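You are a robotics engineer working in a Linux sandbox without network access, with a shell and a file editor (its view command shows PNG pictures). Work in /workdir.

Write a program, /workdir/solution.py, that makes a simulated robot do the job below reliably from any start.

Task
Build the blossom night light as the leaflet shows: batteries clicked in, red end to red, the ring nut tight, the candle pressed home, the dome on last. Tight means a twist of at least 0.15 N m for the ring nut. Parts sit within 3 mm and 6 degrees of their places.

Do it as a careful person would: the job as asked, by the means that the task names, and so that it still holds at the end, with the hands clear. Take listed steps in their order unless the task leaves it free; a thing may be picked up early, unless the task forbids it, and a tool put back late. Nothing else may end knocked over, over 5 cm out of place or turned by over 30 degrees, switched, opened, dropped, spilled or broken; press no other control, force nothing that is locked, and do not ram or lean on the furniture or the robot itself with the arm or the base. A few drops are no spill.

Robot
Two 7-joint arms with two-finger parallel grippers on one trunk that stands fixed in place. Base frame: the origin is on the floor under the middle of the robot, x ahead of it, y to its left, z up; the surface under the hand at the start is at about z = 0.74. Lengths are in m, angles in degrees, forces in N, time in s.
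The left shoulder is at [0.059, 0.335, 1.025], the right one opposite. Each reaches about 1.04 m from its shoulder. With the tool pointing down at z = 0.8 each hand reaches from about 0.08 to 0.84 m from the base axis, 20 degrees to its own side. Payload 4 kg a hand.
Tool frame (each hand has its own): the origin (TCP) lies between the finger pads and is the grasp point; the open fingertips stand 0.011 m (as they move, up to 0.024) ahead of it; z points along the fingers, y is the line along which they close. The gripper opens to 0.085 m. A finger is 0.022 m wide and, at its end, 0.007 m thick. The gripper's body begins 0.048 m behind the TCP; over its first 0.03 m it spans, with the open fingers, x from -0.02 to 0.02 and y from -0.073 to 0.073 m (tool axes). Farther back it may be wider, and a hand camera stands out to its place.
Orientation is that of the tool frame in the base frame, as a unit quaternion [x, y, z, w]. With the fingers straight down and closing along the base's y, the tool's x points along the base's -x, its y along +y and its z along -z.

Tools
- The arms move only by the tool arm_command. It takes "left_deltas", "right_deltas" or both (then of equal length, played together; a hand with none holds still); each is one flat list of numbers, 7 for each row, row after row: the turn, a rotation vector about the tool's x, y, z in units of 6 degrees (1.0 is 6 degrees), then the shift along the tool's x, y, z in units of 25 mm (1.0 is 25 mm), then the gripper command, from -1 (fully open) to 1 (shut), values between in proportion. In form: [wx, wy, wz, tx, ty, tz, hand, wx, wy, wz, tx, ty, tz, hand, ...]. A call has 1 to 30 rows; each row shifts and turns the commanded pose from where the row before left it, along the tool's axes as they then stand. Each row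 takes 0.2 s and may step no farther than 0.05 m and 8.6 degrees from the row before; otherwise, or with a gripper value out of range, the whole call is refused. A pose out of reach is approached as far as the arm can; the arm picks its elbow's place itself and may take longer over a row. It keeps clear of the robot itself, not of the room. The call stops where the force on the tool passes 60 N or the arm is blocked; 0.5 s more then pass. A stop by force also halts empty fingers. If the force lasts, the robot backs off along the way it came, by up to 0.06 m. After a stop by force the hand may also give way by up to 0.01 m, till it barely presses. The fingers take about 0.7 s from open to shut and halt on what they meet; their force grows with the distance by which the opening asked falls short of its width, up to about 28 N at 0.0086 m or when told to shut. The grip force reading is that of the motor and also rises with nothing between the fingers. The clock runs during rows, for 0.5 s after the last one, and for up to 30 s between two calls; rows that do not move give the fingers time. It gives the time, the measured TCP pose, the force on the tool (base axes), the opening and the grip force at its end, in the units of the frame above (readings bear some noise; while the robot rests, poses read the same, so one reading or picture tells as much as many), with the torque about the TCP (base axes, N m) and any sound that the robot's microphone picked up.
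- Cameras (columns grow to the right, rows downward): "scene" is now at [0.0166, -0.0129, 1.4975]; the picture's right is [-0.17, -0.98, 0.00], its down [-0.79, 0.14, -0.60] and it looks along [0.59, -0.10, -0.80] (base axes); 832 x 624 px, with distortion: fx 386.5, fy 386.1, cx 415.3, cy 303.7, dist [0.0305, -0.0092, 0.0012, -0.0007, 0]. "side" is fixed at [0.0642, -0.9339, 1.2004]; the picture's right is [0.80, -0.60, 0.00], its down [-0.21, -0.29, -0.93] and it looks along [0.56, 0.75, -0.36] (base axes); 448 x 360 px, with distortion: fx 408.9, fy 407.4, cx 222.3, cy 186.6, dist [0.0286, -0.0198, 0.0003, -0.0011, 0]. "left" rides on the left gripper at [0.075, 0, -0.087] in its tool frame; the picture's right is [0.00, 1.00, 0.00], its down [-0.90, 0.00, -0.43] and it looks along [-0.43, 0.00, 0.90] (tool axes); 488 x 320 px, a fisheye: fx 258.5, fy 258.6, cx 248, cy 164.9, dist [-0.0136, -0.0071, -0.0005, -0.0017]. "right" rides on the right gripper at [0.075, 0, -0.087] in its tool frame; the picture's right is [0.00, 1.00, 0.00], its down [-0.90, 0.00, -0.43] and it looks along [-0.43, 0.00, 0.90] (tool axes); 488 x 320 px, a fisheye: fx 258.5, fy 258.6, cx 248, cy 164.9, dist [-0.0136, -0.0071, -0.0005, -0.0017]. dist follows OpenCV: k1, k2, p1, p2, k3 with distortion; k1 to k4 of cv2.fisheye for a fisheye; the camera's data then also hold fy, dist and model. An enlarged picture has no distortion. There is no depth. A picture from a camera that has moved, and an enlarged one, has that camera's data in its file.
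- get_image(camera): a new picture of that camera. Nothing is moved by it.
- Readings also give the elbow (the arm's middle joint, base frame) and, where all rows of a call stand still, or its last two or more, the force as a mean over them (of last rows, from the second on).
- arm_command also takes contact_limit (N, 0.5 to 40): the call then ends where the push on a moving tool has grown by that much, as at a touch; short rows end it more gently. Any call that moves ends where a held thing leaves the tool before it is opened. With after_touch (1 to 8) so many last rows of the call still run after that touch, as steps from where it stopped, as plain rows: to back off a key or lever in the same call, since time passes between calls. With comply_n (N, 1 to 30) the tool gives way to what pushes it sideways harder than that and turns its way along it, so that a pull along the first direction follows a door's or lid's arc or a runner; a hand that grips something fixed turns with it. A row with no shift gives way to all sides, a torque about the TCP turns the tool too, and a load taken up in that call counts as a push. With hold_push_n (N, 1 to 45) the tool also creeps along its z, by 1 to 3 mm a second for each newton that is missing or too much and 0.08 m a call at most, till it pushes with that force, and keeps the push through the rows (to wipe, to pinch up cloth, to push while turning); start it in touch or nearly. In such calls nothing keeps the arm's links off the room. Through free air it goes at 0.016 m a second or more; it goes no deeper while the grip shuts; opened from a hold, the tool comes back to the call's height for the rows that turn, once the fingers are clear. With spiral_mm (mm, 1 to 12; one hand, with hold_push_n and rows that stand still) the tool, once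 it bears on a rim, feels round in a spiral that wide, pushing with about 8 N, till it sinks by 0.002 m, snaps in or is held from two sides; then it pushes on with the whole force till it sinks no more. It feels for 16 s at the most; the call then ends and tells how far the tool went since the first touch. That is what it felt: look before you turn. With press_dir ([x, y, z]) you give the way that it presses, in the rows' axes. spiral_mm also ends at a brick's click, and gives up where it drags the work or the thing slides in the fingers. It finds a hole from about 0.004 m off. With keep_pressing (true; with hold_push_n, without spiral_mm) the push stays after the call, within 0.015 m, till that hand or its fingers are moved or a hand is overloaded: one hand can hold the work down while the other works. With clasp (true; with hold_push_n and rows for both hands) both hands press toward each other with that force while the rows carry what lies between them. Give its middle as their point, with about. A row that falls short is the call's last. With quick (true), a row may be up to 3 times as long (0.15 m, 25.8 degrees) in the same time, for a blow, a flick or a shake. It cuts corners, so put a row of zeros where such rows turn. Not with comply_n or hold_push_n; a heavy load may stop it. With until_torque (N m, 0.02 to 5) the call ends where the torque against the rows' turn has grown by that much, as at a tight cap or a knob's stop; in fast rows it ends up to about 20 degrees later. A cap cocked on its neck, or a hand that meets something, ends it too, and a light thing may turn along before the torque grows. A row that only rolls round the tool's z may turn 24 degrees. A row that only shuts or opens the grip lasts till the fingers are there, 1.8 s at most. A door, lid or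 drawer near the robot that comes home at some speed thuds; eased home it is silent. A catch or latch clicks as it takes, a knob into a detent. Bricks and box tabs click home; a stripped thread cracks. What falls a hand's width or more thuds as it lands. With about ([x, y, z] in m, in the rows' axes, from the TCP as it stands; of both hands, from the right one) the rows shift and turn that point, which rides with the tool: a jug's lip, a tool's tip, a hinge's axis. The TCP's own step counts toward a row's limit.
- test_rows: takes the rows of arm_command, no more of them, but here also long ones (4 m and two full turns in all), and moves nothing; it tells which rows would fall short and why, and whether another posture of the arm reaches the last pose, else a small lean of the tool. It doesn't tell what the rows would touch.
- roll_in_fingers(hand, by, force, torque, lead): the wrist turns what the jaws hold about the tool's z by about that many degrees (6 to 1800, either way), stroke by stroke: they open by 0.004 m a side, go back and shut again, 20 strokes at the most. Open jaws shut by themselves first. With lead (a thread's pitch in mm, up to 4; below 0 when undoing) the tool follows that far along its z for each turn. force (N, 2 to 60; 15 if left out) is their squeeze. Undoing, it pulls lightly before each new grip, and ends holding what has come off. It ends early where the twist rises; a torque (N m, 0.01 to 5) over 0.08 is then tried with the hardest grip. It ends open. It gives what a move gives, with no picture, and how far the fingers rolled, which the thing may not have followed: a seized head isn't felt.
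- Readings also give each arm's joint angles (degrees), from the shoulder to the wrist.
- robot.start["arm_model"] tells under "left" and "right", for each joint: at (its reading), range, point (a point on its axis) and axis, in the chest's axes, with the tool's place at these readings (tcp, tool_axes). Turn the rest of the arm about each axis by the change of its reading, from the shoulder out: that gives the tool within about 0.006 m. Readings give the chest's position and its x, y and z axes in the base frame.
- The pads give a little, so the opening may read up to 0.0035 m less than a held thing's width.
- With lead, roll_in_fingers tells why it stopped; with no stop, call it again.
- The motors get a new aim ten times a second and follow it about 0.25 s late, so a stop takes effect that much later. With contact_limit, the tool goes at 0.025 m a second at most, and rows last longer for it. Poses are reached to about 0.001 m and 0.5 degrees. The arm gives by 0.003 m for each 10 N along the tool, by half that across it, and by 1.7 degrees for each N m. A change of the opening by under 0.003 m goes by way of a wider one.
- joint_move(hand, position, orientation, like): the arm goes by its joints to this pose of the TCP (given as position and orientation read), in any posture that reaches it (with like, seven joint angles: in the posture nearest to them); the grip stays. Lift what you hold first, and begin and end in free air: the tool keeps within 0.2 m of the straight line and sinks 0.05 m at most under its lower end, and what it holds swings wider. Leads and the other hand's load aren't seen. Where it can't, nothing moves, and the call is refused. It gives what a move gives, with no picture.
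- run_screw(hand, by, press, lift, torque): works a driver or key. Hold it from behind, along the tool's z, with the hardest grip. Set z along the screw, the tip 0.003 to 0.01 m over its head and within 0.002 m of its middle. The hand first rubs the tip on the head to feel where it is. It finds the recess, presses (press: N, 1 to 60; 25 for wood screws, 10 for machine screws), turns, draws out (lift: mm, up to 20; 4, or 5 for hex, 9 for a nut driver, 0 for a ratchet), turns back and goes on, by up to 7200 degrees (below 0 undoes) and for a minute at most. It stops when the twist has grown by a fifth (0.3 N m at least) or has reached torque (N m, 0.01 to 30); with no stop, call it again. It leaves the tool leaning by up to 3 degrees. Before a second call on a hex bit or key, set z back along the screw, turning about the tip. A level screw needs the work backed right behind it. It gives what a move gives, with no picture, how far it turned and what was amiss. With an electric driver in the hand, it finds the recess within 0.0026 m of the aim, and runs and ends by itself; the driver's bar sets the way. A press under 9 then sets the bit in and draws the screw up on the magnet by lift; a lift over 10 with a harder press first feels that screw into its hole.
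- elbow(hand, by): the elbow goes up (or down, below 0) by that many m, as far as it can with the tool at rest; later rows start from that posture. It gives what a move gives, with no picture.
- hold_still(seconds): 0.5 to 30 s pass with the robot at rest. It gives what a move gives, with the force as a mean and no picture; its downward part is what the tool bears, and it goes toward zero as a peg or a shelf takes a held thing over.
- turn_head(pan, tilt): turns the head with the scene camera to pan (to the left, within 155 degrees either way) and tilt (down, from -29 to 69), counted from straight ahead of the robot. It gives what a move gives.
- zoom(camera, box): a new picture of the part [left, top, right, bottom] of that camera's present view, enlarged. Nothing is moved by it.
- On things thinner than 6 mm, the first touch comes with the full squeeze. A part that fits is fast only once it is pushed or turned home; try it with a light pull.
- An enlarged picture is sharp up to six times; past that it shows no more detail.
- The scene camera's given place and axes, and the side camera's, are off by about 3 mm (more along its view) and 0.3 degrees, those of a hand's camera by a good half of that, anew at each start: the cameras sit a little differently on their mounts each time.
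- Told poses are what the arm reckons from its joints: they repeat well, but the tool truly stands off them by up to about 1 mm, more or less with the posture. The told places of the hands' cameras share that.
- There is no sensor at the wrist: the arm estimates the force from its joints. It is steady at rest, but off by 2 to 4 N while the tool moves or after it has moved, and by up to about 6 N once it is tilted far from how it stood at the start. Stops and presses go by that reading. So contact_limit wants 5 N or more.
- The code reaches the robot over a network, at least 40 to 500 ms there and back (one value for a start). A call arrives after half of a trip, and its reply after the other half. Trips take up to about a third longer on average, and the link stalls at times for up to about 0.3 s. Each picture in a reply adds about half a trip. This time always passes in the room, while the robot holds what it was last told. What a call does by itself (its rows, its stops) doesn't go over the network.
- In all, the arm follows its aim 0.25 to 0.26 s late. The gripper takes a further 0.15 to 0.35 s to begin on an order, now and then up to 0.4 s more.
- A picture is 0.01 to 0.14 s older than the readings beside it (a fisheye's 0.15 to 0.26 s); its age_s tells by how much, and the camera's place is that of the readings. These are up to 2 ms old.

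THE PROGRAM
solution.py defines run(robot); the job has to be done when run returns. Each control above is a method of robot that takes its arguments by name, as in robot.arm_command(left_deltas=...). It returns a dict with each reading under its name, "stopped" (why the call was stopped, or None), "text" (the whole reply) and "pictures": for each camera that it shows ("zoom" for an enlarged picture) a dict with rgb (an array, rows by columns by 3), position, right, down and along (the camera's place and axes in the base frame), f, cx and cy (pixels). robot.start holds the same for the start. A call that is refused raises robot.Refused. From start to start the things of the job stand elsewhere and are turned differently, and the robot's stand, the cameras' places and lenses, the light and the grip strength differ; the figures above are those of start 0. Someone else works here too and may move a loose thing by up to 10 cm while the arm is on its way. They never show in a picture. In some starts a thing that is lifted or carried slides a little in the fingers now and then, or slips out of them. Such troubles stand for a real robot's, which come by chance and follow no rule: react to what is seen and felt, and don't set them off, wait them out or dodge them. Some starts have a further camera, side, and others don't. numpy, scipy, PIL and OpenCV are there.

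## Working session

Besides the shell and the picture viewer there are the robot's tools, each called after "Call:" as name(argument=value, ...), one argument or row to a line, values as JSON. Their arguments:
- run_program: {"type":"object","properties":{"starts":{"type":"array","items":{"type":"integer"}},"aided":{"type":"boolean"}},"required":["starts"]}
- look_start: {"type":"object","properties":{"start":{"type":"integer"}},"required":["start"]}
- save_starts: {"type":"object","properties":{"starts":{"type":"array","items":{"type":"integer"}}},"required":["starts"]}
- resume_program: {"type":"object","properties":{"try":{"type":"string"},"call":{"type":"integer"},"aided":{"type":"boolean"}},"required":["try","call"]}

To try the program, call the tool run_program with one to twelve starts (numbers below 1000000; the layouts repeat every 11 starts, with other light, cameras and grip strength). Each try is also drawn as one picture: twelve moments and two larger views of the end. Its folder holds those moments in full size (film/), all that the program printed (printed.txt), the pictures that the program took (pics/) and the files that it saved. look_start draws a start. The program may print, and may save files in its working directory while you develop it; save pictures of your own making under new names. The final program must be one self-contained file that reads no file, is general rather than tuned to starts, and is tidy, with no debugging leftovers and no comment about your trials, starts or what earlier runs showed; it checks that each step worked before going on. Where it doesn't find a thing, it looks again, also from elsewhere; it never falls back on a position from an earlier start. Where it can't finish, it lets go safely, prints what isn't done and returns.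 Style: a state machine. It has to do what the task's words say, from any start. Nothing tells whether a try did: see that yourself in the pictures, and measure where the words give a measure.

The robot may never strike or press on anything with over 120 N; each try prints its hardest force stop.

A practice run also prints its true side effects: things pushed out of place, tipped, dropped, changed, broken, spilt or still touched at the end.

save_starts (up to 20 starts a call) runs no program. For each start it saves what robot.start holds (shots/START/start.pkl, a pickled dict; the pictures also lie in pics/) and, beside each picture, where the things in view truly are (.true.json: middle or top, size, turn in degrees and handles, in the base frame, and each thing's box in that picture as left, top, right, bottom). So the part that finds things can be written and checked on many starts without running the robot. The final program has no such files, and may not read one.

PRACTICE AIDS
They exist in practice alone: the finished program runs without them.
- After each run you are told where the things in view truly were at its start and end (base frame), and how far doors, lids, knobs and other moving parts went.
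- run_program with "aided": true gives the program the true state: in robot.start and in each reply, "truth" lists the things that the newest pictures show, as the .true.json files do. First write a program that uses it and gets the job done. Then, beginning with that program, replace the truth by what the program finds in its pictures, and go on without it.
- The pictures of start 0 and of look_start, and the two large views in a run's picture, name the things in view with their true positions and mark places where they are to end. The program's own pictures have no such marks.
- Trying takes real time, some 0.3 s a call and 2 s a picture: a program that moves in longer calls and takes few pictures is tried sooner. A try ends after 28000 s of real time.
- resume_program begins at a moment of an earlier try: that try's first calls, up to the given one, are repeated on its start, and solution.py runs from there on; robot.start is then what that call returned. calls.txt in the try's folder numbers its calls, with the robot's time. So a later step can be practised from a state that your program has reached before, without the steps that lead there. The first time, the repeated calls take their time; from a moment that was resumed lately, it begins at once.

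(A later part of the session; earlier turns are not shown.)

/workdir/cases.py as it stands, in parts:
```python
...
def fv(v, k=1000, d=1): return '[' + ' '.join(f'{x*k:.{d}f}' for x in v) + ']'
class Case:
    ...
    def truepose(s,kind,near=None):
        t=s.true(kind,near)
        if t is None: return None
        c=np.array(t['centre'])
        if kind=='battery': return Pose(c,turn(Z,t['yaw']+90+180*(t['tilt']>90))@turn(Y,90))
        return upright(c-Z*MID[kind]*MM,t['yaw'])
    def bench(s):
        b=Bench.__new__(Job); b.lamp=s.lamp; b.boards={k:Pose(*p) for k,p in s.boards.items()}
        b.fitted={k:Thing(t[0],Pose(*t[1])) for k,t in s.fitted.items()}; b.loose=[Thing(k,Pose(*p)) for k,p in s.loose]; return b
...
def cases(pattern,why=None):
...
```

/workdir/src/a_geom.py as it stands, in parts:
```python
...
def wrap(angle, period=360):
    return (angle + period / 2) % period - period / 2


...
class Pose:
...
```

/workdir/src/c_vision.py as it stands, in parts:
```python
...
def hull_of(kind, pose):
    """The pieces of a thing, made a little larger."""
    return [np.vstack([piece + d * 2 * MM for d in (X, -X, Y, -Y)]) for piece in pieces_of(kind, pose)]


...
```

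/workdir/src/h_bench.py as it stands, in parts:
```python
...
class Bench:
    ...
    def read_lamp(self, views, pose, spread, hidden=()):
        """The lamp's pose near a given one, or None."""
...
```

```bash
cd /workdir && cat src/i_job.py
```

```text
# ----------------------------------------------------------------------------------------------------- the job

NUT_START, NUT_SEAT, THREAD_PITCH = 56.5 * MM, 52 * MM, 1.5 * MM
CANDLE_SEAT = 52.5 * MM


class State(enum.Enum):
    PREPARE = 'finding the parts'
    BATTERIES = 'clicking in the batteries'
    DECK = 'setting the deck on the base'
    NUT = 'setting the ring nut on the post'
    TIGHTEN = 'tightening the ring nut'
    CANDLE = 'pressing the candle home'
    LEAVES = 'planting the leaves'
    BLOSSOMS = 'planting the blossoms'
    INSPECT = 'checking the picks'
    DOME = 'setting the dome on'
    DONE = 'done'


class Job(Bench):
    """The steps of the leaflet, one state each."""

    MAX_HITCHES = 8

    def __init__(self, robot):
        super().__init__(robot)
        self.screwed = 0.0
        self.plan = None

    def run(self):
        steps = {
            State.PREPARE: self.prepare, State.BATTERIES: self.fit_battery, State.DECK: self.fit_deck,
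            State.NUT: self.fit_nut, State.TIGHTEN: self.tighten, State.CANDLE: self.fit_candle,
            State.LEAVES: self.fit_leaf, State.BLOSSOMS: self.fit_blossom, State.INSPECT: self.inspect,
            State.DOME: self.fit_dome,
        }
        state, hitches, troubled = State.PREPARE, dict.fromkeys(State, 0), False
        while state is not State.DONE and hitches[state] <= self.MAX_HITCHES:
            try:
                if troubled:
                    self.recover()
                state, troubled = steps[state](), False
            except (Hitch, self.robot.Refused) as hitch:
                print(f'While {state.value}: {hitch}')
                hitches[state] += 1
                troubled = True
        self.finish()
        states = list(State)
        undone = [left.value for left in states[states.index(state):-1]]
        print('Not done: ' + ', '.join(undone) + '.' if undone else 'The night light is built.')

    def recover(self):
        """Gets the hands clear and looks at the table again. What a hand still holds stays in it."""
        for arm in self.arms:
            if arm.held and arm.opening < arm.held.width - 8 * MM:
                arm.held = None
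            if arm.pose.p[2] < 0.93:
                if not arm.held and arm.asked < arm.opening:
                    arm.release()
                arm.lift(0.06)
        self.survey()

    def finish(self):
        for arm in self.arms:
            try:
                if arm.held:
                    self.lay_down(arm)
                elif arm.pose.p[2] < 0.93:
                    arm.release()
                    arm.lift(0.06)
                self.park(arm)
            except (Hitch, self.robot.Refused) as hitch:
                print(f'While clearing the {arm.name} hand: {hitch}')

    def lay_down(self, arm):
        """Sets what a hand holds on a free spot of the table."""
        part = arm.pose @ arm.held.pose
        lowest = np.vstack(pieces_of(arm.held.kind, part))[:, 2].min()
        spot = min(self.free_spots(0.1 if arm.held.kind in ('deck', 'dome') else 0.05) or [part.p],
                   key=lambda p: norm(p - arm.shoulder))
        tool = arm.pose + level(spot - part.p, TABLE - lowest)
        self.go(arm, tool + Z * 0.04)
        arm.move(tool, contact_limit=6)
        arm.release()
        arm.lift(0.06)

    # ---- getting a part to where it goes

    def free_spots(self, radius):
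        overhead, distance = self.bare
        room, disc = self.room(), lathe((2, radius / MM - 25), (2, radius / MM / 3))
        spots = [vec(x, y, TABLE) for x in np.arange(0.34, 0.8, 0.03) for y in np.arange(-0.45, 0.46, 0.03)]
        return [spot for spot in spots if distance[tuple(overhead.project(spot).astype(int)[::-1])] * MM > radius
                and room.clearance(spot + disc) > 25 * MM]

    def stops(self, thing):
        """Places where a part can wait for a better grip or for the other hand, the most promising first."""
        owner = self.nearest_arm(self.lamp.p)
        places = []
        if thing.kind in PICKS and 'rack' in self.boards:
            rack = self.boards['rack']
            for hole in RACK_HOLES:
                if all(norm(flat(other.middle - rack(hole))) > 0.045 for other in self.loose if other is not thing):
                    places.append(Place('rack', Pose(hole - Z * PICK_DEPTH), True, 52))
        places.sort(key=lambda place: norm(self.frames[place.frame](place.pose.p) - owner.shoulder))
        if thing.lying or thing.kind == 'nut':
            lean = turn(Y, MARKS[thing.kind].lean)
            height = -np.vstack(pieces_of(thing.kind, Pose(np.zeros(3), lean)))[:, 2].min()
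            spots = self.free_spots(0.065) or self.free_spots(0.045)
            spots.sort(key=lambda spot: max(norm(spot - arm.shoulder) for arm in self.arms))
            chosen = []
            for spot in spots:
                if len(chosen) < 3 and all(norm(spot - other) > 0.08 for other in chosen):
                    chosen.append(spot)
            for spot, yaw in itertools.product(chosen, (180, 90, 270, 0) if thing.lying else (0,)):
                pose = Pose(spot + Z * height, turn(Z, yaw) @ lean)
                places.append(Place('room', pose + -flat(pose.axis) * 0.025 * (thing.kind != 'battery'),
                                    not thing.lying, 45))
        return places

    def plan_for(self, thing, places, arms, stay=None):
        """The best way to get a part to one of the places, or else to a stop from which it can get there."""
        room = self.room(without=thing)

        def best(part, goals, hands, near=None):
            floor = support_height(part.middle, {k: p for k, p in self.fixtures.items() if k != part.kind})
            return next(iter(plans(part, goals, hands, self.frames, room, floor, near)), None)

        direct = best(thing, places, arms, stay)
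        if direct or thing.kind in ('deck', 'dome'):
            return direct
        fallback = None
        for stop in self.stops(thing):
            first = best(thing, [stop], arms, stay)
            waiting = Thing(thing.kind, self.frames[stop.frame] @ stop.pose)
            if first and norm(waiting.middle - thing.middle) > 0.02:
                if best(waiting, places, self.arms):
                    return first
                fallback = fallback or first
        return fallback

    def bring(self, places_by_kind):
        """Gets a part into a hand that can set it at one of the places for its kind. Returns the plan for that."""
        for _ in range(5):
            if not any(arm.held for arm in self.arms):
                self.take(places_by_kind)
            if self.plan.place.frame == 'lamp':
                return self.plan
            self.rest_at_stop(self.plan)
        raise Hitch('the part does not get to the lamp')

    def take(self, places_by_kind):
        if not any(thing.kind in places_by_kind for thing in self.loose):
            self.survey()
        if not any(thing.kind in places_by_kind for thing in self.loose):
            self.search(next(iter(places_by_kind)))
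        owner = self.nearest_arm(self.lamp.p)
        for thing in sorted((t for t in self.loose if t.kind in places_by_kind),
                            key=lambda t: norm(t.middle - owner.shoulder) + t.lying * (t.kind in PICKS)):
            places = places_by_kind[thing.kind]
            plan = self.plan_for(thing, places, self.arms)
            for _ in range(2 if plan else 0):
                arm = plan.arm
                arm.asked = 0.085
                self.measure(arm, thing, plan.take + Z * 0.035 + plan.take.axis * -0.025)
                plan = self.plan_for(thing, places, [arm], plan.take) or self.plan_for(thing, places, self.arms)
                if plan is None or plan.arm is arm:
                    break
            if plan:
                return self.grip(thing, plan)
        raise Hitch('no hand can get at the part')

    def grip(self, thing, plan):
        arm, grasp = plan.arm, plan.grasp
        arm.asked = grasp.opening
        self.go(arm, plan.take + Z * 0.035, without=thing)
        if arm.move(plan.take, contact_limit=8) and norm(arm.pose.p - plan.take.p) > 2 * MM:
            raise Hitch(f'the hand met something on its way down to the {thing.kind}')
        arm.grip(0)
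        if not -5 * MM < arm.opening - grasp.width < 3.5 * MM:
            raise Hitch(f'the fingers did not close on the {thing.kind}')
        self.loose.remove(thing)
        arm.held, self.plan = grasp, plan
        grasp.pose = grasp.pose + (plan.take.p[2] - arm.pose.p[2]) * (Z @ arm.pose.R)
        self.watch_load(arm, lifted=False)
        arm.lift(0.045)

    def put_pose(self, plan):
        """The tool pose that sets the part, as it now sits in the fingers, at its place."""
        frame, held = self.frames[plan.place.frame], plan.arm.held.pose
        goal, rotation = frame @ plan.place.pose, (frame @ plan.put).R
        if plan.grasp.kind == 'deck':
            rotation = goal.R @ held.R.T
        rotation = swing(rotation @ held.axis, goal.axis) @ rotation
        return Pose(goal.p - rotation @ held.p, rotation)

    def approach(self, plan, height):
        """Carries the part over its place and measures both there. Returns the tool pose that sets it down."""
        arm = plan.arm
        if plan.grasp.kind in ('deck', 'dome'):
            self.glance_at_lamp()
        self.go(arm, self.put_pose(plan) + Z * height)
        if plan.grasp.kind in ('deck', 'dome') or plan.place.frame == 'room':
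            self.watch_load(arm)
        elif plan.place.frame == 'lamp':
            self.watch_load(arm, self.watch_lamp(arm))
        else:
            self.watch_load(arm, self.watch_rack(arm, self.boards['rack'](plan.place.pose.p)))
        return self.put_pose(plan)

    @staticmethod
    def lower(arm, tool, clear, limit=6, past=0.0):
        """Comes down to a tool pose from a height over it, stopping at a touch. Returns the height that is left."""
        arm.move(tool + Z * clear)
        arm.move(tool + -Z * past, step=0.004, contact_limit=limit)
        return arm.pose.p[2] - tool.p[2]

    def let_go(self, plan, rise=0.05):
        arm = plan.arm
        part = arm.pose @ arm.held.pose
        arm.release()
        arm.lift(rise)
        return part

    def rest_at_stop(self, plan):
        if plan.place.frame == 'rack':
            part = self.plant(plan)
        else:
            if self.lower(plan.arm, self.approach(plan, 0.03), 0.008) > 6 * MM:
                raise Hitch('something is in the way on the table')
            part = self.let_go(plan)
        self.loose.append(Thing(plan.grasp.kind, part))

    def plant(self, plan):
        """Sticks a pick into its hole and lets go. Returns the pick's pose."""
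        arm = plan.arm
        for attempt in range(4):
            tool = self.approach(plan, 0.04)
            left = self.lower(arm, tool, PICK_DEPTH + 6 * MM, limit=5, past=-MM)
            if left > 5 * MM and attempt:
                arm.press(10, spiral=3)
                left = arm.pose.p[2] - tool.p[2]
            if left < 5 * MM:
                self.watch_load(arm)
                part, goal = arm.pose @ arm.held.pose, self.frames[plan.place.frame] @ plan.place.pose
                if part.tilt < 12 and norm(flat(part.p - goal.p)) < 6 * MM:
                    self.let_go(plan)
                    return goal.turned(turn(Z, part.yaw - goal.yaw))
            arm.lift(0.03)
        raise Hitch(f'the {plan.grasp.kind} pick does not find its hole')

    def sits(self, view, thing, within=4 * MM):
        """Whether a picture shows a fitted part in its place."""
        pose = self.lamp @ thing.pose
        others = [piece for other in self.built if other.kind in PICKS + ('candle',)
                  and norm(other.pose.p - pose.p) > 5 * MM for piece in hull_of(other.kind, other.pose)]
        seen, score = fit([Match(thing.kind, view, pose, hidden=others)], pose, resting_freedoms(thing.kind, pose))
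        return score > 0.35 and norm(seen.p - pose.p) < within

    # ---- the states

    def prepare(self):
        self.calibrate()
        return State.BATTERIES

    def fit_battery(self):
        places = [Place('lamp', Pose(holder, turn(X, -90)), False, 27, slot=('battery', i))
                  for i, holder in enumerate(HOLDERS) if ('battery', i) not in self.fitted]
        if not places:
            return State.DECK
        plan = self.bring({'battery': places})
        arm = plan.arm
        for _ in range(3):
            tool = self.approach(plan, 0.06)
            self.lower(arm, tool, 0.016, limit=14, past=8 * MM)
            if 'snap' in arm.sounds:
                self.let_go(plan, 0.07)
                self.fitted[plan.place.slot] = Thing('battery', plan.place.pose)
                self.watch_lamp(arm)
                return State.BATTERIES
            arm.lift(0.04)
        raise Hitch('the battery does not click in')

    def fit_deck(self):
        place = Place('lamp', Pose(Z * RIM_TOP), False, 9, drop=0.05)
        plan = self.bring({'deck': [place]})
        arm = plan.arm
        tool = self.approach(plan, 0.05)
        left = self.lower(arm, tool, 0.04, past=2 * MM)
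        if left > 0.025:
            arm.press(10, spiral=4)
        for angle in (3, -6, 9, -12):
            if 2.5 * MM < arm.pose.p[2] - tool.p[2] < 0.025:
                arm.shift(Z * 5 * MM)
                arm.move(arm.pose.turned(turn(Z, angle), self.lamp.p))
                arm.shift(Z * (tool.p[2] - 2 * MM - arm.pose.p[2]), 0.004, contact_limit=6)
        if arm.pose.p[2] - tool.p[2] > 2.5 * MM:
            raise Hitch('the deck does not go down')
        self.let_go(plan, 0.08)
        self.fitted['deck'] = Thing('deck', place.pose)
        self.watch_lamp(arm)
        return State.NUT

    def fit_nut(self):
        plan = self.bring({'nut': [Place('lamp', Pose(Z * NUT_START), True, 1)]})
        arm = plan.arm
        tool = self.approach(plan, 0.04)
        if self.lower(arm, tool, 0.013, past=MM) > 4 * MM:
            arm.press(10, spiral=3)
        if arm.pose.p[2] - tool.p[2] > 4 * MM:
            raise Hitch('the ring nut does not go over the post')
        arm.release(14 * MM)
        self.fitted['nut'] = Thing('nut', Pose(Z * NUT_SEAT))
        return State.TIGHTEN

    def tighten(self):
        """Screws the nut down. It is tight when the whole lamp, pressed to the table, starts to turn with it, which
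        takes about twice the twist that is asked for."""
        arm = self.nearest_arm(self.lamp.p)
        width, stroke = GRIPS['nut'][1] * MM, 300
        arm.asked = width + 14 * MM
        if norm(flat(arm.pose.p - self.lamp.p)) > 0.01 or arm.pose.p[2] > TABLE + 0.1:
            self.go(arm, self.viewpoint(arm, self.lamp.p, 0.14))
        self.watch_lamp(arm)
        while self.screwed < 2200:
            height = max(NUT_START - THREAD_PITCH * self.screwed / 360, NUT_SEAT) + 3 * MM + tip(width)
            arm.move(Pose(self.lamp.p + Z * height, tool_rotation(heading(arm.pose.R[:, 0]))))
            arm.command(arm.rolling(arm.pose, -30 * round((arm.roll + stroke / 2) / 30)) or [arm.pose])
            arm.grip(0)
            if abs(arm.opening - width) > 3 * MM:
                raise Hitch('the fingers did not close on the ring nut')
            arm.shift(-Z * 1.5 * MM)
            yaw, turned = self.lamp.yaw, 0
            while turned < stroke:
                step = min(stroke - turned, max(15, 720 - self.screwed))
                arm.command(arm.rolling(arm.pose, step, advance=THREAD_PITCH * step / 360))
                turned, self.screwed = turned + step, self.screwed + step
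                self.watch_lamp(arm, 20)
                if wrap(yaw - self.lamp.yaw) > 8:
                    arm.release(14 * MM)
                    arm.lift(0.06)
                    return State.CANDLE
            arm.release(14 * MM)
        raise Hitch('the ring nut does not get tight')

    def fit_candle(self):
        place = Place('lamp', Pose(Z * CANDLE_SEAT), True, 48)
        plan = self.bring({'candle': [place]})
        arm = plan.arm
        tool = self.approach(plan, 0.04)
        self.lower(arm, tool, 0.017, past=3 * MM)
        for force, spiral in ((15, 3), (20, 0), (26, 0)):
            if 'snap' not in arm.sounds:
                arm.press(force, spiral)
        if 'snap' not in arm.sounds:
            raise Hitch('the candle does not snap home')
        self.let_go(plan, 0.07)
        self.fitted['candle'] = Thing('candle', place.pose)
        return State.LEAVES

    def fit_pick(self, kinds):
        """Plants one more pick of these kinds. Returns False when their holes are all filled."""
        places = {}
        for i, (hole, kind) in enumerate(zip(DECK_HOLES, DECK_PATTERN)):
            if kind in kinds and ('pick', i) not in self.fitted:
                place = Place('lamp', Pose(hole + Z * (RIM_TOP - PICK_DEPTH)), True, 17, slot=('pick', i))
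                places.setdefault(kind, []).append(place)
        if places:
            plan = self.bring(places)
            pose = self.plant(plan)
            self.fitted[plan.place.slot] = thing = Thing(plan.grasp.kind, self.lamp.inverse() @ pose)
            if not self.sits(self.watch_lamp(plan.arm), thing):
                del self.fitted[plan.place.slot]
                raise Hitch(f'the {thing.kind} pick does not stand in its hole')
        return bool(places)

    def fit_leaf(self):
        return State.LEAVES if self.fit_pick(('leaf',)) else State.BLOSSOMS

    def fit_blossom(self):
        return State.BLOSSOMS if self.fit_pick(('pink', 'yellow')) else State.INSPECT

    def inspect(self):
        arm = self.nearest_arm(self.lamp.p)
        arm.asked = 0.085
        doubtful = [slot for slot, thing in self.fitted.items() if thing.kind in PICKS]
        for angle in (0, 100, -100):
            if doubtful:
                self.go(arm, self.viewpoint(arm, self.lamp.p, 0.2, heading(self.lamp.p - arm.shoulder) + angle))
                view = self.watch_lamp(arm)
                doubtful = [slot for slot in doubtful if not self.sits(view, self.fitted[slot])]
        for slot in doubtful:
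            del self.fitted[slot]
        return State.LEAVES if doubtful else State.DOME

    def fit_dome(self):
        place = Place('lamp', Pose(Z * RIM_TOP), True, 33, drop=0.125)
        plan = self.bring({'dome': [place]})
        tool = self.approach(plan, 0.125)
        if self.lower(plan.arm, tool, 0.1, limit=5, past=4 * MM) > 4 * MM:
            plan.arm.lift(0.125)
            raise Hitch('the dome does not go down')
        self.let_go(plan, 0.06)
        self.fitted['dome'] = Thing('dome', place.pose)
        return State.DONE


def run(robot):
    Job(robot).run()
```

```bash
cd /workdir && cat ov.py cases.py build.py sub.py lg.sh pl.sh pic.py t_plan.py; ls runs shots v | head -100
```

```text
# ---- development overlay
import re as _re, pickle as _pk, time as _time, traceback as _tb
HITCHES = 2
SKIP = {}
_LOG = open('log.txt', 'w', buffering=1)
_S = {'truth': [], 'call': 0, 'pic': 0, 't': 0, 'all': {}}
def log(*a): print(*a, file=_LOG)
def fv(v, k=1000, d=1): return '[' + ' '.join(f'{x*k:.{d}f}' for x in v) + ']'
_NAME = {'pink': 'blossom pick', 'yellow': 'blossom pick', 'leaf': 'leaf pick', 'battery': 'battery', 'nut': 'ring nut', 'candle': 'electric candle', 'deck': 'deck', 'dome': 'dome', 'base': 'lamp base'}
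_MID = {'pink': 25.5, 'yellow': 25.5, 'leaf': 22, 'battery': 0, 'nut': 5.5, 'candle': 42.5, 'deck': 11, 'dome': 77.5, 'base': 32}
def versus(kind, pose, truth=None):
    c = pose(Z * _MID[kind] * MM)
    s = f'{kind} {fv(c)} y{pose.yaw:.1f} t{pose.tilt:.1f} h{heading(pose.axis):.0f}'
    ts = [t for t in (truth or _S['truth']) if t['name'] == _NAME[kind]]
    if ts:
        t = min(ts, key=lambda t: norm(np.array(t['centre']) - c))
        s += f" ERR {fv(c - t['centre'])} true y{t['yaw']:.0f} t{t['tilt']}"
    return s
class Spy:
    def __init__(s, robot): s._r = robot; s.start = robot.start; s.Refused = robot.Refused
    def __getattr__(s, name):
        f = getattr(s._r, name)
        def call(**k):
            r = f(**k); _S['call'] += 1
            if 'truth' in r and r.get('pictures'): _S['truth'] = r['truth']
            if r.get('pictures'):
                _S['pic'] += 1; log(f"  #{_S['call']} pic {k.get('camera')}")
            elif 'time' in r:
                _S['t'] = r['time']
                h = 'left' if 'left_deltas' in k else 'right'
                p = Pose(np.array(r[h + '_position']), Rotation.from_quat(r[h + '_orientation']).as_matrix())
                o = {a: b for a, b in k.items() if 'deltas' not in a and a != 'press_dir'}
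                n = len(k.get(h + '_deltas', [])) // 7
                extra = ' '.join(l for l in r['text'].split('\n') if (l.split(':')[0].strip() not in r or 'heard' in l) and l.strip())
                extra = _re.sub(r'stopped in row (\d+) \(\w+ hand\): ', r'STOP\1 ', extra); extra = _re.sub(r'; the commanded pose (is now the measured one|now lies on[^.]*\.?)', '', extra).replace('the force on the tool changed by as much as was asked', 'touch')[:200]
                o = ' '.join(f'{a[:4]}{b}' for a, b in o.items())
                arm = _S['job'].arms[h == 'right'] if 'job' in _S else None
                log(f"  #{_S['call']} {r['time']:.0f}s {h[0]}{n} {fv(p.p)} f{heading(p.R[:,0]):.0f} l{between(p.axis,-Z):.0f} op{r[h+'_opening']*1000:.1f} F{fv(r[h+'_ft_force'],1,0)} j7 {r[h+'_joint angles'][6]:.0f}/{arm.side*arm.roll_at(p) if arm else 0:.0f} {o} {extra or r['stopped'] or ''}")
            return r
        return call
def _after(cls, name, report):
    f = getattr(cls, name)
    def g(self, *a, **k):
        t0 = _time.process_time(); r = f(self, *a, **k)
        try: report(self, r, _time.process_time() - t0, *a)
        except Exception: log(_tb.format_exc())
        return r
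    setattr(cls, name, g)
def _show(j, p, thing):
    if p is None: return f'NO PLAN {thing.kind} {fv(thing.pose.p)}'
    put = j.frames[p.place.frame] @ p.put
    return f'plan {thing.kind} {fv(thing.pose.p, d=0)} t{thing.pose.tilt:.0f} {p.arm.name} c{p.cost:.1f} w{p.grasp.width*1000:.0f} take f{heading(p.take.R[:,0]):.0f} l{between(p.take.axis,-Z):.0f} -> {p.place.frame} {p.place.slot or ""} f{heading(put.R[:,0]):.0f} l{between(put.axis,-Z):.0f}'
_DUMP = open('cases.pkl', 'wb')
def _dump(what, **k): _pk.dump(dict(what=what, **k), _DUMP); _DUMP.flush()
def inhand(arm):
    ts = [t for t in _S['truth'] if t['name'] == _NAME[arm.held.kind]]
    if not ts: return ''
    t = min(ts, key=lambda t: norm(np.array(t['centre']) - arm.pose.p))
    return 'TRUEin ' + fv(arm.pose.inverse()(t['centre']))
_look = Camera.look
def _lk(self, *a):
    v = _look(self, *a)
    j = _S['job']; P = lambda p: p and (p.p, p.R); arm = {a.name: a for a in j.arms}.get(self.name)
    v.call = _S['call']
    _dump('view', call=v.call, cam=self.name, pose=P(v.pose), f=v.focal, c=v.centre, balance=self.balance, hidden=v.hidden, truth=_S['truth'], tool=P(v.mount), opening=arm and arm.opening,
          held=arm and arm.held and (arm.held.kind, P(arm.held.pose), arm.held.point, arm.held.width), lamp=P(j.lamp), boards={k: P(p) for k, p in j.boards.items()},
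          fitted={k: (t.kind, P(t.pose)) for k, t in j.fitted.items()}, loose=[(t.kind, P(t.pose)) for t in j.loose], why=[f.name for f in _tb.extract_stack()][-6:-1],
          arms={k: x for k, x in j.readings.items() if k.startswith(('left_', 'right_'))}, point=a[0])
    if self.name == 'scene':
        for t in _S['truth']: _S['all'][(t['name'], *np.round(t['centre'], 2))] = t
    return v
Camera.look = _lk
_ov = Bench.overview
def _ovw(self): _S['all'] = {}; return _ov(self)
Bench.overview = _ovw
_after(Bench, 'survey', lambda j, r, dt, *a: log(f'survey {dt:.0f}s boards', {k: (fv(p.p), round(p.yaw, 1)) for k, p in j.boards.items()}, *['\n   ' + versus(t.kind, t.pose, list(_S['all'].values())) + f' s{t.score:.2f}' for t in j.loose + [Thing('base', j.lamp)]]))
_after(Camera, 'calibrate', lambda c, r, dt, s, *a: log('calib', c.name, fv(c.error.p), fv(np.degrees(cv2.Rodrigues(c.error.R)[0].ravel()), 1, 2), [len(x[1]) for x in s], 'place', fv(r.p), round(r.yaw, 1), 'balance', c.balance))
_after(Bench, 'measure', lambda j, r, dt, arm, t, h: log(f'measure {dt:.0f}s', versus(t.kind, t.pose)))
_after(Bench, 'watch_lamp', lambda j, r, dt, *a: log(f'lamp {dt:.0f}s', versus('base', j.lamp), '|', versus('deck', j.lamp + Z * RIM_TOP) if 'deck' in j.fitted else ''))
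_after(Bench, 'glance_at_lamp', lambda j, r, dt, *a: log(f'glance {dt:.0f}s', versus('base', j.lamp)))
_after(Bench, 'watch_rack', lambda j, r, dt, *a: log('rack', fv(j.boards['rack'].p), round(j.boards['rack'].yaw, 1)))
_after(Bench, 'watch_load', lambda j, r, dt, arm, *a: log(f'load {r}', versus(arm.held.kind, arm.pose @ arm.held.pose), 'in', fv(arm.held.pose(Z * _MID[arm.held.kind] * MM)), fv(arm.held.pose.axis[:2], 57.3), inhand(arm)))
_after(Job, 'plan_for', lambda j, r, dt, t, *a: log(_show(j, r, t), f'{dt:.0f}s'))
_after(Job, 'sits', lambda j, r, dt, v, t, *a: log('sits', r, versus(t.kind, j.lamp @ t.pose)))
_fit = fit
def fit(matches, *a, **k):
    r = _fit(matches, *a, **k)
    if matches[0].pixels >= 96 and _S.get('job') and _S['job'].head and matches[0].view.pose.p[2] < 1.4: log(f'    fit {matches[0].kind} {r[1]:.2f}')
    return r
for _n in ('prepare', 'fit_battery', 'fit_deck', 'fit_nut', 'tighten', 'fit_candle', 'fit_leaf', 'fit_blossom', 'inspect', 'fit_dome', 'recover', 'finish'):
    def _mk(n, f):
        def g(self):
            log(f"=== {n} at {_S['t']:.0f}s call {_S['call']}")
            try: return f(self)
            except Exception as e:
                log('!!!', repr(e)); 
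                if not isinstance(e, Hitch): log(_tb.format_exc())
                raise
        return g
    setattr(Job, _n, _mk(_n, getattr(Job, _n)))
def run(robot):
    j = _S['job'] = Job(Spy(robot))
    j.MAX_HITCHES = HITCHES
    for name, state in SKIP.items(): setattr(j, name, lambda state=state: getattr(State, state))
    j.run()
    print('robot time', round(_S['t']), 'calls', _S['call'], 'pics', _S['pic'])
import pickle,build,sys,time,glob,os
exec(build.source())
from pic import path,sheet
np.set_printoptions(precision=2,suppress=True,linewidth=160)
NAME = {'pink': 'blossom pick', 'yellow': 'blossom pick', 'leaf': 'leaf pick', 'battery': 'battery', 'nut': 'ring nut', 'candle': 'electric candle', 'deck': 'deck', 'dome': 'dome', 'base': 'lamp base'}
MID = {'pink': 25.5, 'yellow': 25.5, 'leaf': 22, 'battery': 0, 'nut': 5.5, 'candle': 42.5, 'deck': 11, 'dome': 77.5, 'base': 32}
def fv(v, k=1000, d=1): return '[' + ' '.join(f'{x*k:.{d}f}' for x in v) + ']'
class Case:
    def __init__(s,run,d): s.__dict__.update(d); s.run=run; s.d=d; s.tool=Pose(*d['tool']); s.lamp=d['lamp'] and Pose(*d['lamp'])
    @property
    def view(s):
        rgb=cv2.imread(path(s.run,s.call))[:,:,::-1]
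        v=View(np.maximum(rgb,1).astype(np.float32)/255/s.balance,Pose(*s.pose),s.f,s.c)
        v.hidden=[s.tool(p) for p in finger_pieces(s.opening+(2*MM if s.held else 0))] if s.cam!='scene' else s.hidden
        return v
    def true(s,kind,near=None):
        ts=[t for t in s.truth if t['name']==NAME[kind]]
        if not ts: return None
        return min(ts,key=lambda t:norm(np.array(t['centre'])-(s.point if near is None else near)))
    def truepose(s,kind,near=None):
        t=s.true(kind,near)
        if t is None: return None
        c=np.array(t['centre'])
        if kind=='battery': return Pose(c,turn(Z,t['yaw']+90+180*(t['tilt']>90))@turn(Y,90))
        return upright(c-Z*MID[kind]*MM,t['yaw'])
    def bench(s):
        b=Bench.__new__(Job); b.lamp=s.lamp; b.boards={k:Pose(*p) for k,p in s.boards.items()}
        b.fitted={k:Thing(t[0],Pose(*t[1])) for k,t in s.fitted.items()}; b.loose=[Thing(k,Pose(*p)) for k,p in s.loose]; return b
    @property
    def tag(s): return f'{s.run[1:3]}s{s.run[9:]}#{s.call}'
def cases(pattern,why=None):
    out=[]
    for r in sorted(glob.glob('/workdir/runs/'+pattern)):
        if not os.path.exists(r+'/cases.pkl'): continue
        f=open(r+'/cases.pkl','rb')
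        while True:
            try: d=pickle.load(f)
            except Exception: break
            c=Case(os.path.basename(r),d)
            if why is None or why in c.why: out.append(c)
    return out
def bgr(view,gain=None):
    g=gain or 0.9/np.percentile(view.rgb.max(2),98)
    return np.ascontiguousarray((np.clip(view.rgb*g,0,1)**.8*255).astype(np.uint8)[:,:,::-1])
def draw(im,view,pieces,col=(0,255,255)):
    for p in pieces: cv2.polylines(im,[cv2.convexHull((view.project(p)*16).round().astype(np.int32))],True,col,1,cv2.LINE_AA,4)
    return im
def label(im,t): cv2.putText(im,t,(3,14),0,.5,(255,255,255),1,cv2.LINE_AA); return im
import glob,sys
def source(dev=None):
    s=''.join(open(f).read() for f in sorted(glob.glob('/workdir/src/[a-y]_*.py')))
    return s+(open(dev).read() if dev else '')
if __name__=='__main__':
    open('/workdir/solution.py','w').write(source(sys.argv[1] if len(sys.argv)>1 else None))
def sub(f,a,b):
    f=[g for g in __import__('glob').glob(f'/workdir/src/{f}_*.py')][0] if len(f)==1 else f
    s=open(f).read(); assert s.count(a)==1,(f,s.count(a),a); open(f,'w').write(s.replace(a,b,1))
#!/bin/bash
# lg.sh run from to [width]
grep -v -e ' pic ' -e '^    fit' runs/$1/log.txt | sed -e 's/  */ /g' -e 's/ F\[[^]]*\] j7 [^ ]* *$//' | awk -v a="$2" -v b="$3" '/^ #/{n=substr($1,2)+0} n>=a&&n<=b' | cut -c1-${4:-190}
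#!/bin/bash
# pl.sh run from to : compact
./lg.sh $1 $2 $3 400 | grep -E '^(===|!!!|plan|NO|measure|load|sits|lamp)|cont|hold|heard|stopped' | sed -E -e 's/stopped in row ([0-9]+) \([a-z]+ hand\): /S\1 /' -e 's/the force on the tool changed.*/touch/' -e 's/STOP/S/' -e 's/^lamp 0s base \[[^]]*\] (y[^ ]*) t0.0 h0 (ERR[^]]*\]) true (y[^ ]*) t0 \|( deck.* (ERR[^]]*\]) true (y[^ ]*).*)?/lamp \1 \2 \3 \6/' -e 's/ j7 [^ ]*//' -e 's/^load (True|False) ([a-z]*) \[[^]]*\] y[^ ]* (t[^ ]*) h[^ ]* (ERR \[[^]]*\]) true y[^ ]*/load \1 \2 \3/' -e 's/^load True/load/' -e 's/it sank and bears again, or is held from two sides/sank/' | cut -c1-${4:-150}
"""pic.py out cols size run:call ..."""
import cv2,numpy as np,glob,re,sys
def path(run,call):
    calls=[int(m) for m in re.findall(r'#(\d+) pic',open(f'/workdir/runs/{run}/log.txt').read())]
    fs=sorted((f for f in glob.glob(f'/workdir/runs/{run}/pics/*.png') if '/000_' not in f),key=lambda f:int(f.split('/')[-1].split('_')[0]))
    return fs[calls.index(call)]
def sheet(ims,cols,size,out):
    ims=[cv2.resize(x,(size,size*x.shape[0]//x.shape[1]),interpolation=cv2.INTER_AREA) for x in ims]
    h=max(x.shape[0] for x in ims); ims=[np.pad(x,((0,h-x.shape[0]),(0,0),(0,0))) for x in ims]
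    while len(ims)%cols: ims.append(ims[0]*0)
    cv2.imwrite(out,np.vstack([np.hstack(ims[i:i+cols]) for i in range(0,len(ims),cols)]))
if __name__=='__main__':
    ims=[];run=None
    for a in sys.argv[4:]:
        if ':' in a: run,a=a.split(':')
        ims.append(cv2.imread(path(run,int(a))))
    sheet(ims,int(sys.argv[2]),int(sys.argv[3]),sys.argv[1])
import time,sys,pickle,build
exec(build.source())
from lay import layout
np.set_printoptions(precision=3,suppress=True)
from dev import load,glob
class Fake:
    class Refused(Exception): pass
    def __init__(s,n): s.start=pickle.load(open(f'shots/{n}/start.pkl','rb'))
def oldviews(n):
    cs=[load(f) for f in sorted(glob.glob(f'runs/010_start{n}/pics/*.png'))[4:11]]
    cam=Camera(None,'scene',cs[0])
    return [View(np.maximum(c['rgb'],1).astype(np.float32)/255/cam.balance,Camera.told(c),c['f'],[c['cx'],c['cy']]) for c in cs[1:]]
def show(p,thing):
    if p is None: return 'NONE '+thing.kind+str(thing.pose.p)
    put=J.frames[p.place.frame]@p.put
    return '%s%s(%.2f,%.2f) %s c%.1f t%d->%s t%d'%(thing.kind,'~' if thing.lying and thing.kind!='battery' else '',*thing.pose.p[:2],p.arm.name[0],p.cost,between(p.take.axis,-Z)+.5,p.place.frame,between(put.axis,-Z)+.5)
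for n in [int(a) for a in sys.argv[1:]]:
    J=Job(Fake(n)); t0=time.time(); J.survey(oldviews(n)); print(n,'survey %.1f'%(time.time()-t0),len(J.loose),[a.camera.balance for a in J.arms])
    out=[]
    def do(pbk):
        owner=J.nearest_arm(J.lamp.p)
        for k in range(4):
            thing=sorted((t for t in J.loose if t.kind in pbk),key=lambda t: norm(t.middle-owner.shoulder)+t.lying*(t.kind in PICKS))[0]
            t0=time.time(); p=J.plan_for(thing,pbk[thing.kind],J.arms); out.append(show(p,thing)+(' %.0fs'%(time.time()-t0) if time.time()-t0>3 else ''))
            J.loose.remove(thing)
            if p is None: return None,thing
            if p.place.frame=='lamp': J.fitted[p.place.slot or thing.kind]=Thing(thing.kind,p.place.pose); return p,thing
            J.loose.append(Thing(thing.kind,J.frames[p.place.frame]@p.place.pose))
    class Stop(Exception): pass
    def bring(pbk): do(pbk); raise Stop
    J.bring=bring
    for f in [J.fit_battery]*2+[J.fit_deck,J.fit_nut,J.fit_candle]+[J.fit_leaf]*4+[J.fit_blossom]*4+[J.fit_dome]:
        try: f()
        except Stop: pass
    print('   ',' | '.join(out))
runs:
002_start7
003_start7
004_start7
005_start2
006_start2
007_start2
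008_start2
009_start2
010_start0
010_start1
010_start10
010_start2
010_start3
010_start4
010_start5
010_start6
010_start7
010_start8
010_start9
011_start2
012_start2
013_start2
014_start1
014_start3
014_start6
014_start7
015_start1
015_start3
015_start6
015_start8

shots:
0
1
10
11
12
13
14
15
16
17
18
19
2
3
4
5
6
7
8
9

v:
a.png
b.png
m0.png
m10.png
m2.png
m3.png
m4.png
m5.png
m7.png
m8.png
m9.png
```

```bash
cd /workdir && cat lay.py | head -40; ls runs/015_start3 runs/015_start3/film; ls runs/015_start3/pics | wc -l; cat shots/0/pics/000_scene.true.json | head -c 1500
```

```text
import json,glob
import numpy as np
def layout(n):
    T={}
    for f in glob.glob(f'shots/{n}/pics/*.true.json')+glob.glob(f'shots/{n+11}/pics/*.true.json'):
        t=json.load(open(f)); t=t if isinstance(t,list) else t['things']
        for x in t: T[(x['name'],tuple(x['centre']))]=x
    for f in glob.glob(f'runs/010_start{n}/truth.json'):
        for x in json.load(open(f)): T[(x['name'],tuple(x['centre']))]=x
    return sorted(T.values(),key=lambda x:x['name'])
if __name__=='__main__':
    for n in range(11):
        print(n,' | '.join('%s %.3f %.3f %.3f y%d%s'%(x['name'].replace(' pick','').replace('electric ','').replace('lamp ','')[:6],*x['centre'],x['yaw'],' t%d'%x['tilt'] if x['tilt'] else '') for x in layout(n)))
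runs/015_start3:
calls.txt
cases.pkl
film
film.png
log.txt
pics
printed.txt
solution.py

runs/015_start3/film:
00_0s.png
01_26s.png
02_45s.png
03_79s.png
04_116s.png
05_153s.png
06_184s.png
07_236s.png
08_298s.png
09_380s.png
10_452s.png
11_557s.png
258
{"time_s": 0.0, "things": [{"name": "lamp base", "centre": [0.643, -0.197, 0.772], "size": [0.18, 0.18, 0.064], "yaw": -91.0, "tilt": 0, "foot_top_z": [0.74, 0.804], "box": [412, 244, 483, 305]}, {"name": "deck", "centre": [0.467, -0.4, 0.751], "size": [0.15, 0.15, 0.022], "yaw": 83.0, "tilt": 0, "foot_top_z": [0.74, 0.762], "box": [515, 294, 582, 349]}, {"name": "leaf pick", "centre": [0.363, 0.161, 0.762], "size": [0.03, 0.029, 0.044], "yaw": -103.0, "tilt": 0, "foot_top_z": [0.74, 0.784], "box": [296, 387, 310, 404]}, {"name": "blossom pick", "centre": [0.628, 0.257, 0.766], "size": [0.041, 0.039, 0.051], "yaw": 108.0, "tilt": 0, "foot_top_z": [0.74, 0.791], "box": [249, 288, 268, 307]}, {"name": "leaf pick", "centre": [0.776, 0.053, 0.762], "size": [0.03, 0.029, 0.044], "yaw": -121.0, "tilt": 0, "foot_top_z": [0.74, 0.784], "box": [338, 237, 350, 253]}, {"name": "blossom pick", "centre": [0.717, 0.017, 0.751], "size": [0.041, 0.039, 0.051], "yaw": -122.0, "tilt": 70, "foot_top_z": [0.718, 0.784], "box": [350, 256, 370, 272]}, {"name": "leaf pick", "centre": [0.466, -0.228, 0.762], "size": [0.03, 0.029, 0.044], "yaw": 78.0, "tilt": 0, "foot_top_z": [0.74, 0.784], "box": [471, 317, 484, 333]}, {"name": "blossom pick", "centre": [0.476, -0.149, 0.766], "size": [0.041, 0.039, 0.051], "yaw": -148.0, "tilt": 0, "foot_top_z": [0.74, 0.791], "box": [434, 314, 453, 334]}, {"name": "leaf pick", "centre": [0.664, 0.086, 0.77], "size": [0.03, 0.029, 0.044], "yaw": -91.0, "tilt": 0, "
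```

View /workdir/start0/pics/000_scene.png

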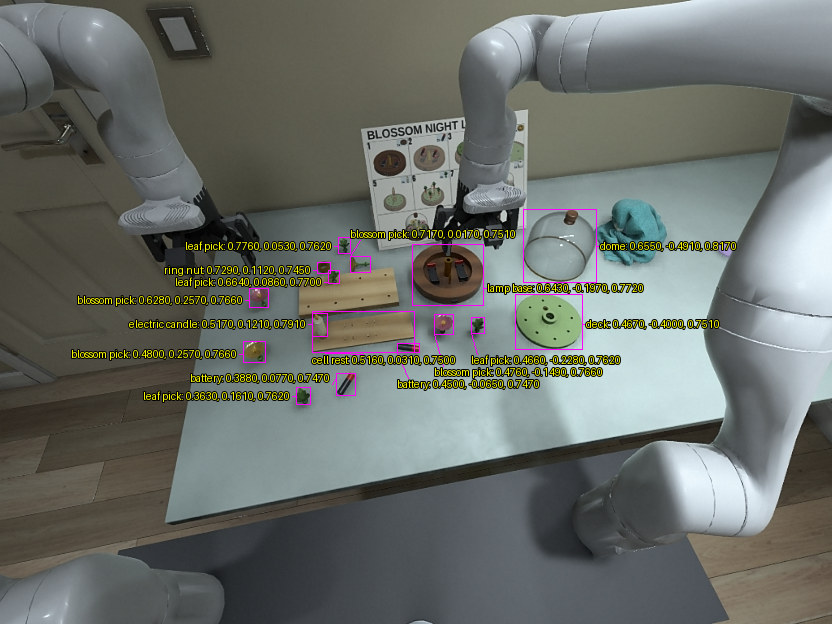

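```bash
cd /workdir && cat > t_lamp.py <<'EOF'
from cases import *
cs=[c for c in cases(sys.argv[1]) if 'watch_lamp' in c.why]
ims=[]
for c in cs:
    b=c.bench(); v=c.view
    load=hull_of(c.held[0],c.tool@Pose(*c.held[1])) if c.held else []
    t=c.truepose('base',c.lamp.p)
    if t is None: continue
    t0=time.time()
    sc=[]
    of=fit
    import cases as C
    def f2(*a,**k):
        r=of(*a,**k); sc.append(round(r[1],2)); return r
    C.fit=f2
    seen=b.read_lamp([v],b.lamp,10,load)
    C.fit=of
    print(c.tag,c.why[-3:-2],c.held and c.held[0],len(b.fitted),sc,'prior',fv(b.lamp.p-t.p)[:-5],'%.1f'%wrap(b.lamp.yaw-t.yaw),'->',seen and (fv(seen.p-t.p)[:-5]+' %.1f'%wrap(seen.yaw-t.yaw)))
EOF
OMP_NUM_THREADS=1 python3 t_lamp.py '015*'
```

```text
15s1#41 ['approach'] battery 0 [0.59] prior [-1.2 0.3 -0.4 -> [-0.4 -0.7 -0.5
15s1#46 ['fit_battery'] None 1 [0.66] prior [-0.4 -0.7 0.5 -> [-0.3 1.2 1.7
15s1#60 ['approach'] battery 1 [0.6] prior [-0.3 1.2 1.7 -> [-1.9 1.3 0.9
15s1#65 ['approach'] battery 1 [0.11] prior [0.1 -0.7 - -1.1 -> None
15s1#76 ['approach'] battery 1 [0.47] prior [-1.7 0.0 1.2 -> [-2.4 0.7 1.4
15s1#81 ['fit_battery'] None 2 [0.37] prior [-1.4 0.7 1.4 -> [-3.2 1.2 0.1
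15s1#99 ['fit_deck'] None 3 [0.87] prior [-3.2 3.2 0.1 -> [-0.3 0.4 0.1
15s1#112 ['approach'] candle 3 [0.85] prior [-0.3 0.4 0.1 -> [0.3 0.8 0.4
15s1#129 ['approach'] leaf 4 [0.89] prior [0.3 0.8 0.4 -> [-0.8 -0.2 0.1
15s1#135 ['fit_pick'] None 5 [0.86] prior [-0.8 -0.2 0.1 -> [-0.8 -1.2 -0.7
15s1#147 ['approach'] leaf 5 [0.75] prior [-0.8 -1.2 -0.7 -> [1.1 1.5 -0.5
15s1#152 ['approach'] leaf 5 [0.77] prior [1.2 1.5 -0.5 -> [1.1 1.4 -0.4
15s1#158 ['fit_pick'] None 6 [0.73] prior [1.1 1.4 -0.4 -> [-0.4 1.3 0.5
15s1#169 ['approach'] leaf 6 [0.82] prior [-0.4 1.3 0.5 -> [-0.0 0.7 0.5
15s1#174 ['approach'] leaf 6 [0.82] prior [-0.0 0.8 0.4 -> [-0.3 0.4 0.4
15s1#180 ['approach'] leaf 6 [0.83] prior [-0.4 0.4 0.4 -> [0.8 0.9 -2.2
15s1#186 ['approach'] leaf 6 [0.83] prior [0.7 1.0 -2.2 -> [0.7 1.9 -1.1
15s1#202 ['approach'] leaf 6 [0.78] prior [-0.5 -0.0 -179.5 -> [0.5 1.0 -179.5
15s1#208 ['fit_pick'] None 7 [0.76] prior [0.5 1.0 -179.5 -> [-0.4 1.2 -179.4
15s1#230 ['approach'] leaf 6 [0.92] prior [-0.4 -0.1 0.5 -> [0.2 0.7 0.7
15s1#235 ['approach'] leaf 6 [0.91] prior [0.2 0.7 0.7 -> [-0.9 0.8 0.6
15s1#241 ['fit_pick'] None 7 [0.88] prior [-0.9 0.7 0.6 -> [0.2 0.4 -0.2
15s3#44 ['approach'] battery 0 [0.3] prior [-0.6 0.5 -0.1 -> None
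15s3#57 ['approach'] battery 0 [0.31] prior [-0.6 0.6 0.1 -> [-1.2 4.2 -0.9
15s3#62 ['fit_battery'] None 1 [0.32] prior [-1.2 1.2 0.1 -> [-1.9 5.8 0.5
15s3#90 ['approach'] battery 1 [0.64] prior [-1.9 5.8 0.5 -> [-0.6 1.0 0.6
15s3#95 ['fit_battery'] None 2 [0.67] prior [-1.6 1.0 -0.4 -> [-1.2 0.5 -0.9
15s3#112 ['fit_deck'] None 3 [0.84] prior [-1.2 -0.5 -0.9 -> [-0.9 -0.4 -1.2
15s3#123 ['approach'] candle 3 [0.93] prior [-0.9 -0.4 -1.2 -> [-1.1 0.8 -1.1
15s3#139 ['approach'] leaf 4 [0.89] prior [-1.1 0.8 -1.1 -> [-0.9 0.4 -1.1
15s3#145 ['fit_pick'] None 5 [0.86] prior [-0.9 0.4 -1.2 -> [-0.4 0.5 -1.3
15s3#156 ['approach'] leaf 5 [0.82] prior [-0.4 0.5 -1.3 -> [0.5 -0.9 -1.0
15s3#161 ['approach'] leaf 5 [0.79] prior [0.5 -0.9 -1.0 -> [0.7 -0.7 -1.3
15s3#167 ['fit_pick'] None 6 [0.77] prior [0.7 -0.7 -1.3 -> [0.4 -0.8 -2.8
15s3#200 ['approach'] leaf 6 [0.82] prior [0.4 -0.9 -2.8 -> [1.2 -0.1 -2.5
15s3#205 ['approach'] leaf 6 [0.82] prior [1.1 -0.2 -2.5 -> [1.0 -0.9 -2.3
15s3#212 ['fit_pick'] None 7 [0.81] prior [0.9 -0.9 -2.6 -> [0.4 -0.8 -0.4
15s3#246 ['approach'] leaf 7 [0.93] prior [0.4 -0.8 -0.4 -> [1.2 -0.4 -0.2
15s3#251 ['approach'] leaf 7 [0.94] prior [1.2 -0.4 -0.2 -> [1.5 -0.6 -0.2
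15s3#257 ['fit_pick'] None 8 [0.91] prior [1.5 -0.6 -0.2 -> [0.7 -0.2 0.7
15s3#268 ['approach'] yellow 8 [0.79] prior [0.7 -0.2 0.8 -> [1.0 -0.3 0.7
15s3#274 ['fit_pick'] None 9 [0.78] prior [1.0 -0.4 0.6 -> [0.4 -0.4 0.5
15s3#285 ['approach'] yellow 9 [0.84] prior [0.5 -0.4 0.5 -> [2.3 1.1 1.0
15s3#291 ['fit_pick'] None 10 [0.81] prior [2.2 1.1 1.0 -> [1.6 1.6 1.3
15s3#302 ['approach'] pink 10 [0.9] prior [1.6 1.6 1.3 -> [-0.1 -0.0 1.0
15s3#308 ['fit_pick'] None 11 [0.89] prior [-0.1 0.1 1.0 -> [-0.5 0.5 0.4
15s3#320 ['approach'] pink 11 [0.83] prior [-0.5 0.5 0.3 -> [1.2 0.2 1.6
15s3#325 ['approach'] pink 11 [0.78] prior [1.2 0.3 1.6 -> [0.8 0.5 2.0
15s3#331 ['fit_pick'] None 12 [0.54] prior [0.8 0.6 2.3 -> [-0.0 -0.1 -3.5
15s6#42 ['approach'] battery 0 [0.76] prior [-0.6 1.5 0.4 -> [-0.6 1.3 0.3
15s6#47 ['fit_battery'] None 1 [0.78] prior [-0.6 1.3 0.3 -> [-1.2 0.7 -0.0
15s6#60 ['approach'] battery 1 [0.72] prior [-1.2 0.7 -0.0 -> [-3.2 1.5 -3.3
15s6#65 ['approach'] battery 1 [0.2] prior [-3.2 -10.5 -3.3 -> None
15s6#79 ['approach'] battery 1 [0.75] prior [-1.3 1.9 -1.7 -> [-0.9 0.5 -3.7
15s6#84 ['approach'] battery 1 [0.22] prior [-3.9 -10.5 -1.7 -> None
15s8#43 ['approach'] battery 0 [0.7] prior [-0.1 0.4 0.2 -> [-0.7 1.5 0.1
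15s8#48 ['fit_battery'] None 1 [0.71] prior [-0.7 1.5 0.1 -> [-1.0 0.8 -0.2
15s8#60 ['approach'] battery 1 [0.6] prior [-1.0 0.8 -0.2 -> [-0.8 -0.5 -1.0
15s8#65 ['fit_battery'] None 2 [0.65] prior [-1.8 -0.5 0.0 -> [-1.2 1.0 1.1
15s8#85 ['fit_deck'] None 3 [0.85] prior [4.8 4.0 -2.9 -> [-0.5 1.7 0.5
15s8#98 ['approach'] candle 3 [0.84] prior [-0.5 1.7 0.5 -> [-1.6 2.6 0.3
15s8#115 ['approach'] leaf 4 [0.79] prior [-1.6 2.6 0.3 -> [0.2 0.7 0.5
15s8#120 ['approach'] leaf 4 [0.81] prior [0.1 0.8 0.5 -> [-0.4 1.4 0.6
15s8#126 ['fit_pick'] None 5 [0.78] prior [-0.4 1.3 0.6 -> [-0.2 0.5 0.6
15s8#137 ['approach'] leaf 5 [0.88] prior [-0.2 0.5 0.6 -> [0.9 1.7 0.8
15s8#142 ['approach'] leaf 5 [0.94] prior [0.9 1.8 0.7 -> [-0.4 1.7 0.7
15s8#149 ['fit_pick'] None 6 [0.94] prior [-0.4 1.7 0.8 -> [1.6 1.6 0.9
15s8#162 ['approach'] leaf 6 [0.85] prior [1.6 1.6 0.9 -> [0.4 1.7 0.8
15s8#168 ['fit_pick'] None 7 [0.79] prior [0.4 1.7 0.7 -> [-0.3 0.9 1.0
15s8#180 ['approach'] leaf 7 [0.84] prior [-0.3 0.9 0.9 -> [0.8 1.0 0.8
15s8#186 ['fit_pick'] None 8 [0.92] prior [0.8 1.0 0.8 -> [-0.4 0.3 0.4
15s8#200 ['approach'] yellow 8 [0.88] prior [-0.5 0.4 0.4 -> [0.5 0.4 0.5
15s8#206 ['fit_pick'] None 9 [0.84] prior [0.5 0.4 0.5 -> [0.4 0.7 0.7
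15s8#218 ['approach'] pink 9 [0.84] prior [0.4 0.6 0.6 -> [1.2 1.6 0.4
15s8#223 ['approach'] pink 9 [0.79] prior [1.2 1.6 0.3 -> [0.6 1.5 0.1
15s8#229 ['approach'] pink 9 [0.77] prior [0.6 1.5 0.3 -> [0.8 1.6 0.3
15s8#235 ['fit_pick'] None 10 [0.79] prior [0.7 1.5 0.4 -> [-0.1 1.9 -0.6
15s8#266 ['approach'] yellow 9 [0.83] prior [2.0 0.5 0.2 -> [1.5 0.5 0.3
15s8#272 ['approach'] yellow 9 [0.82] prior [1.5 0.5 0.0 -> [1.9 0.9 0.1
15s8#279 ['approach'] yellow 9 [0.8] prior [1.8 0.9 -0.1 -> [1.1 1.9 0.8
15s8#286 ['approach'] yellow 9 [0.83] prior [1.1 1.9 0.8 -> [2.8 0.4 -0.0
```

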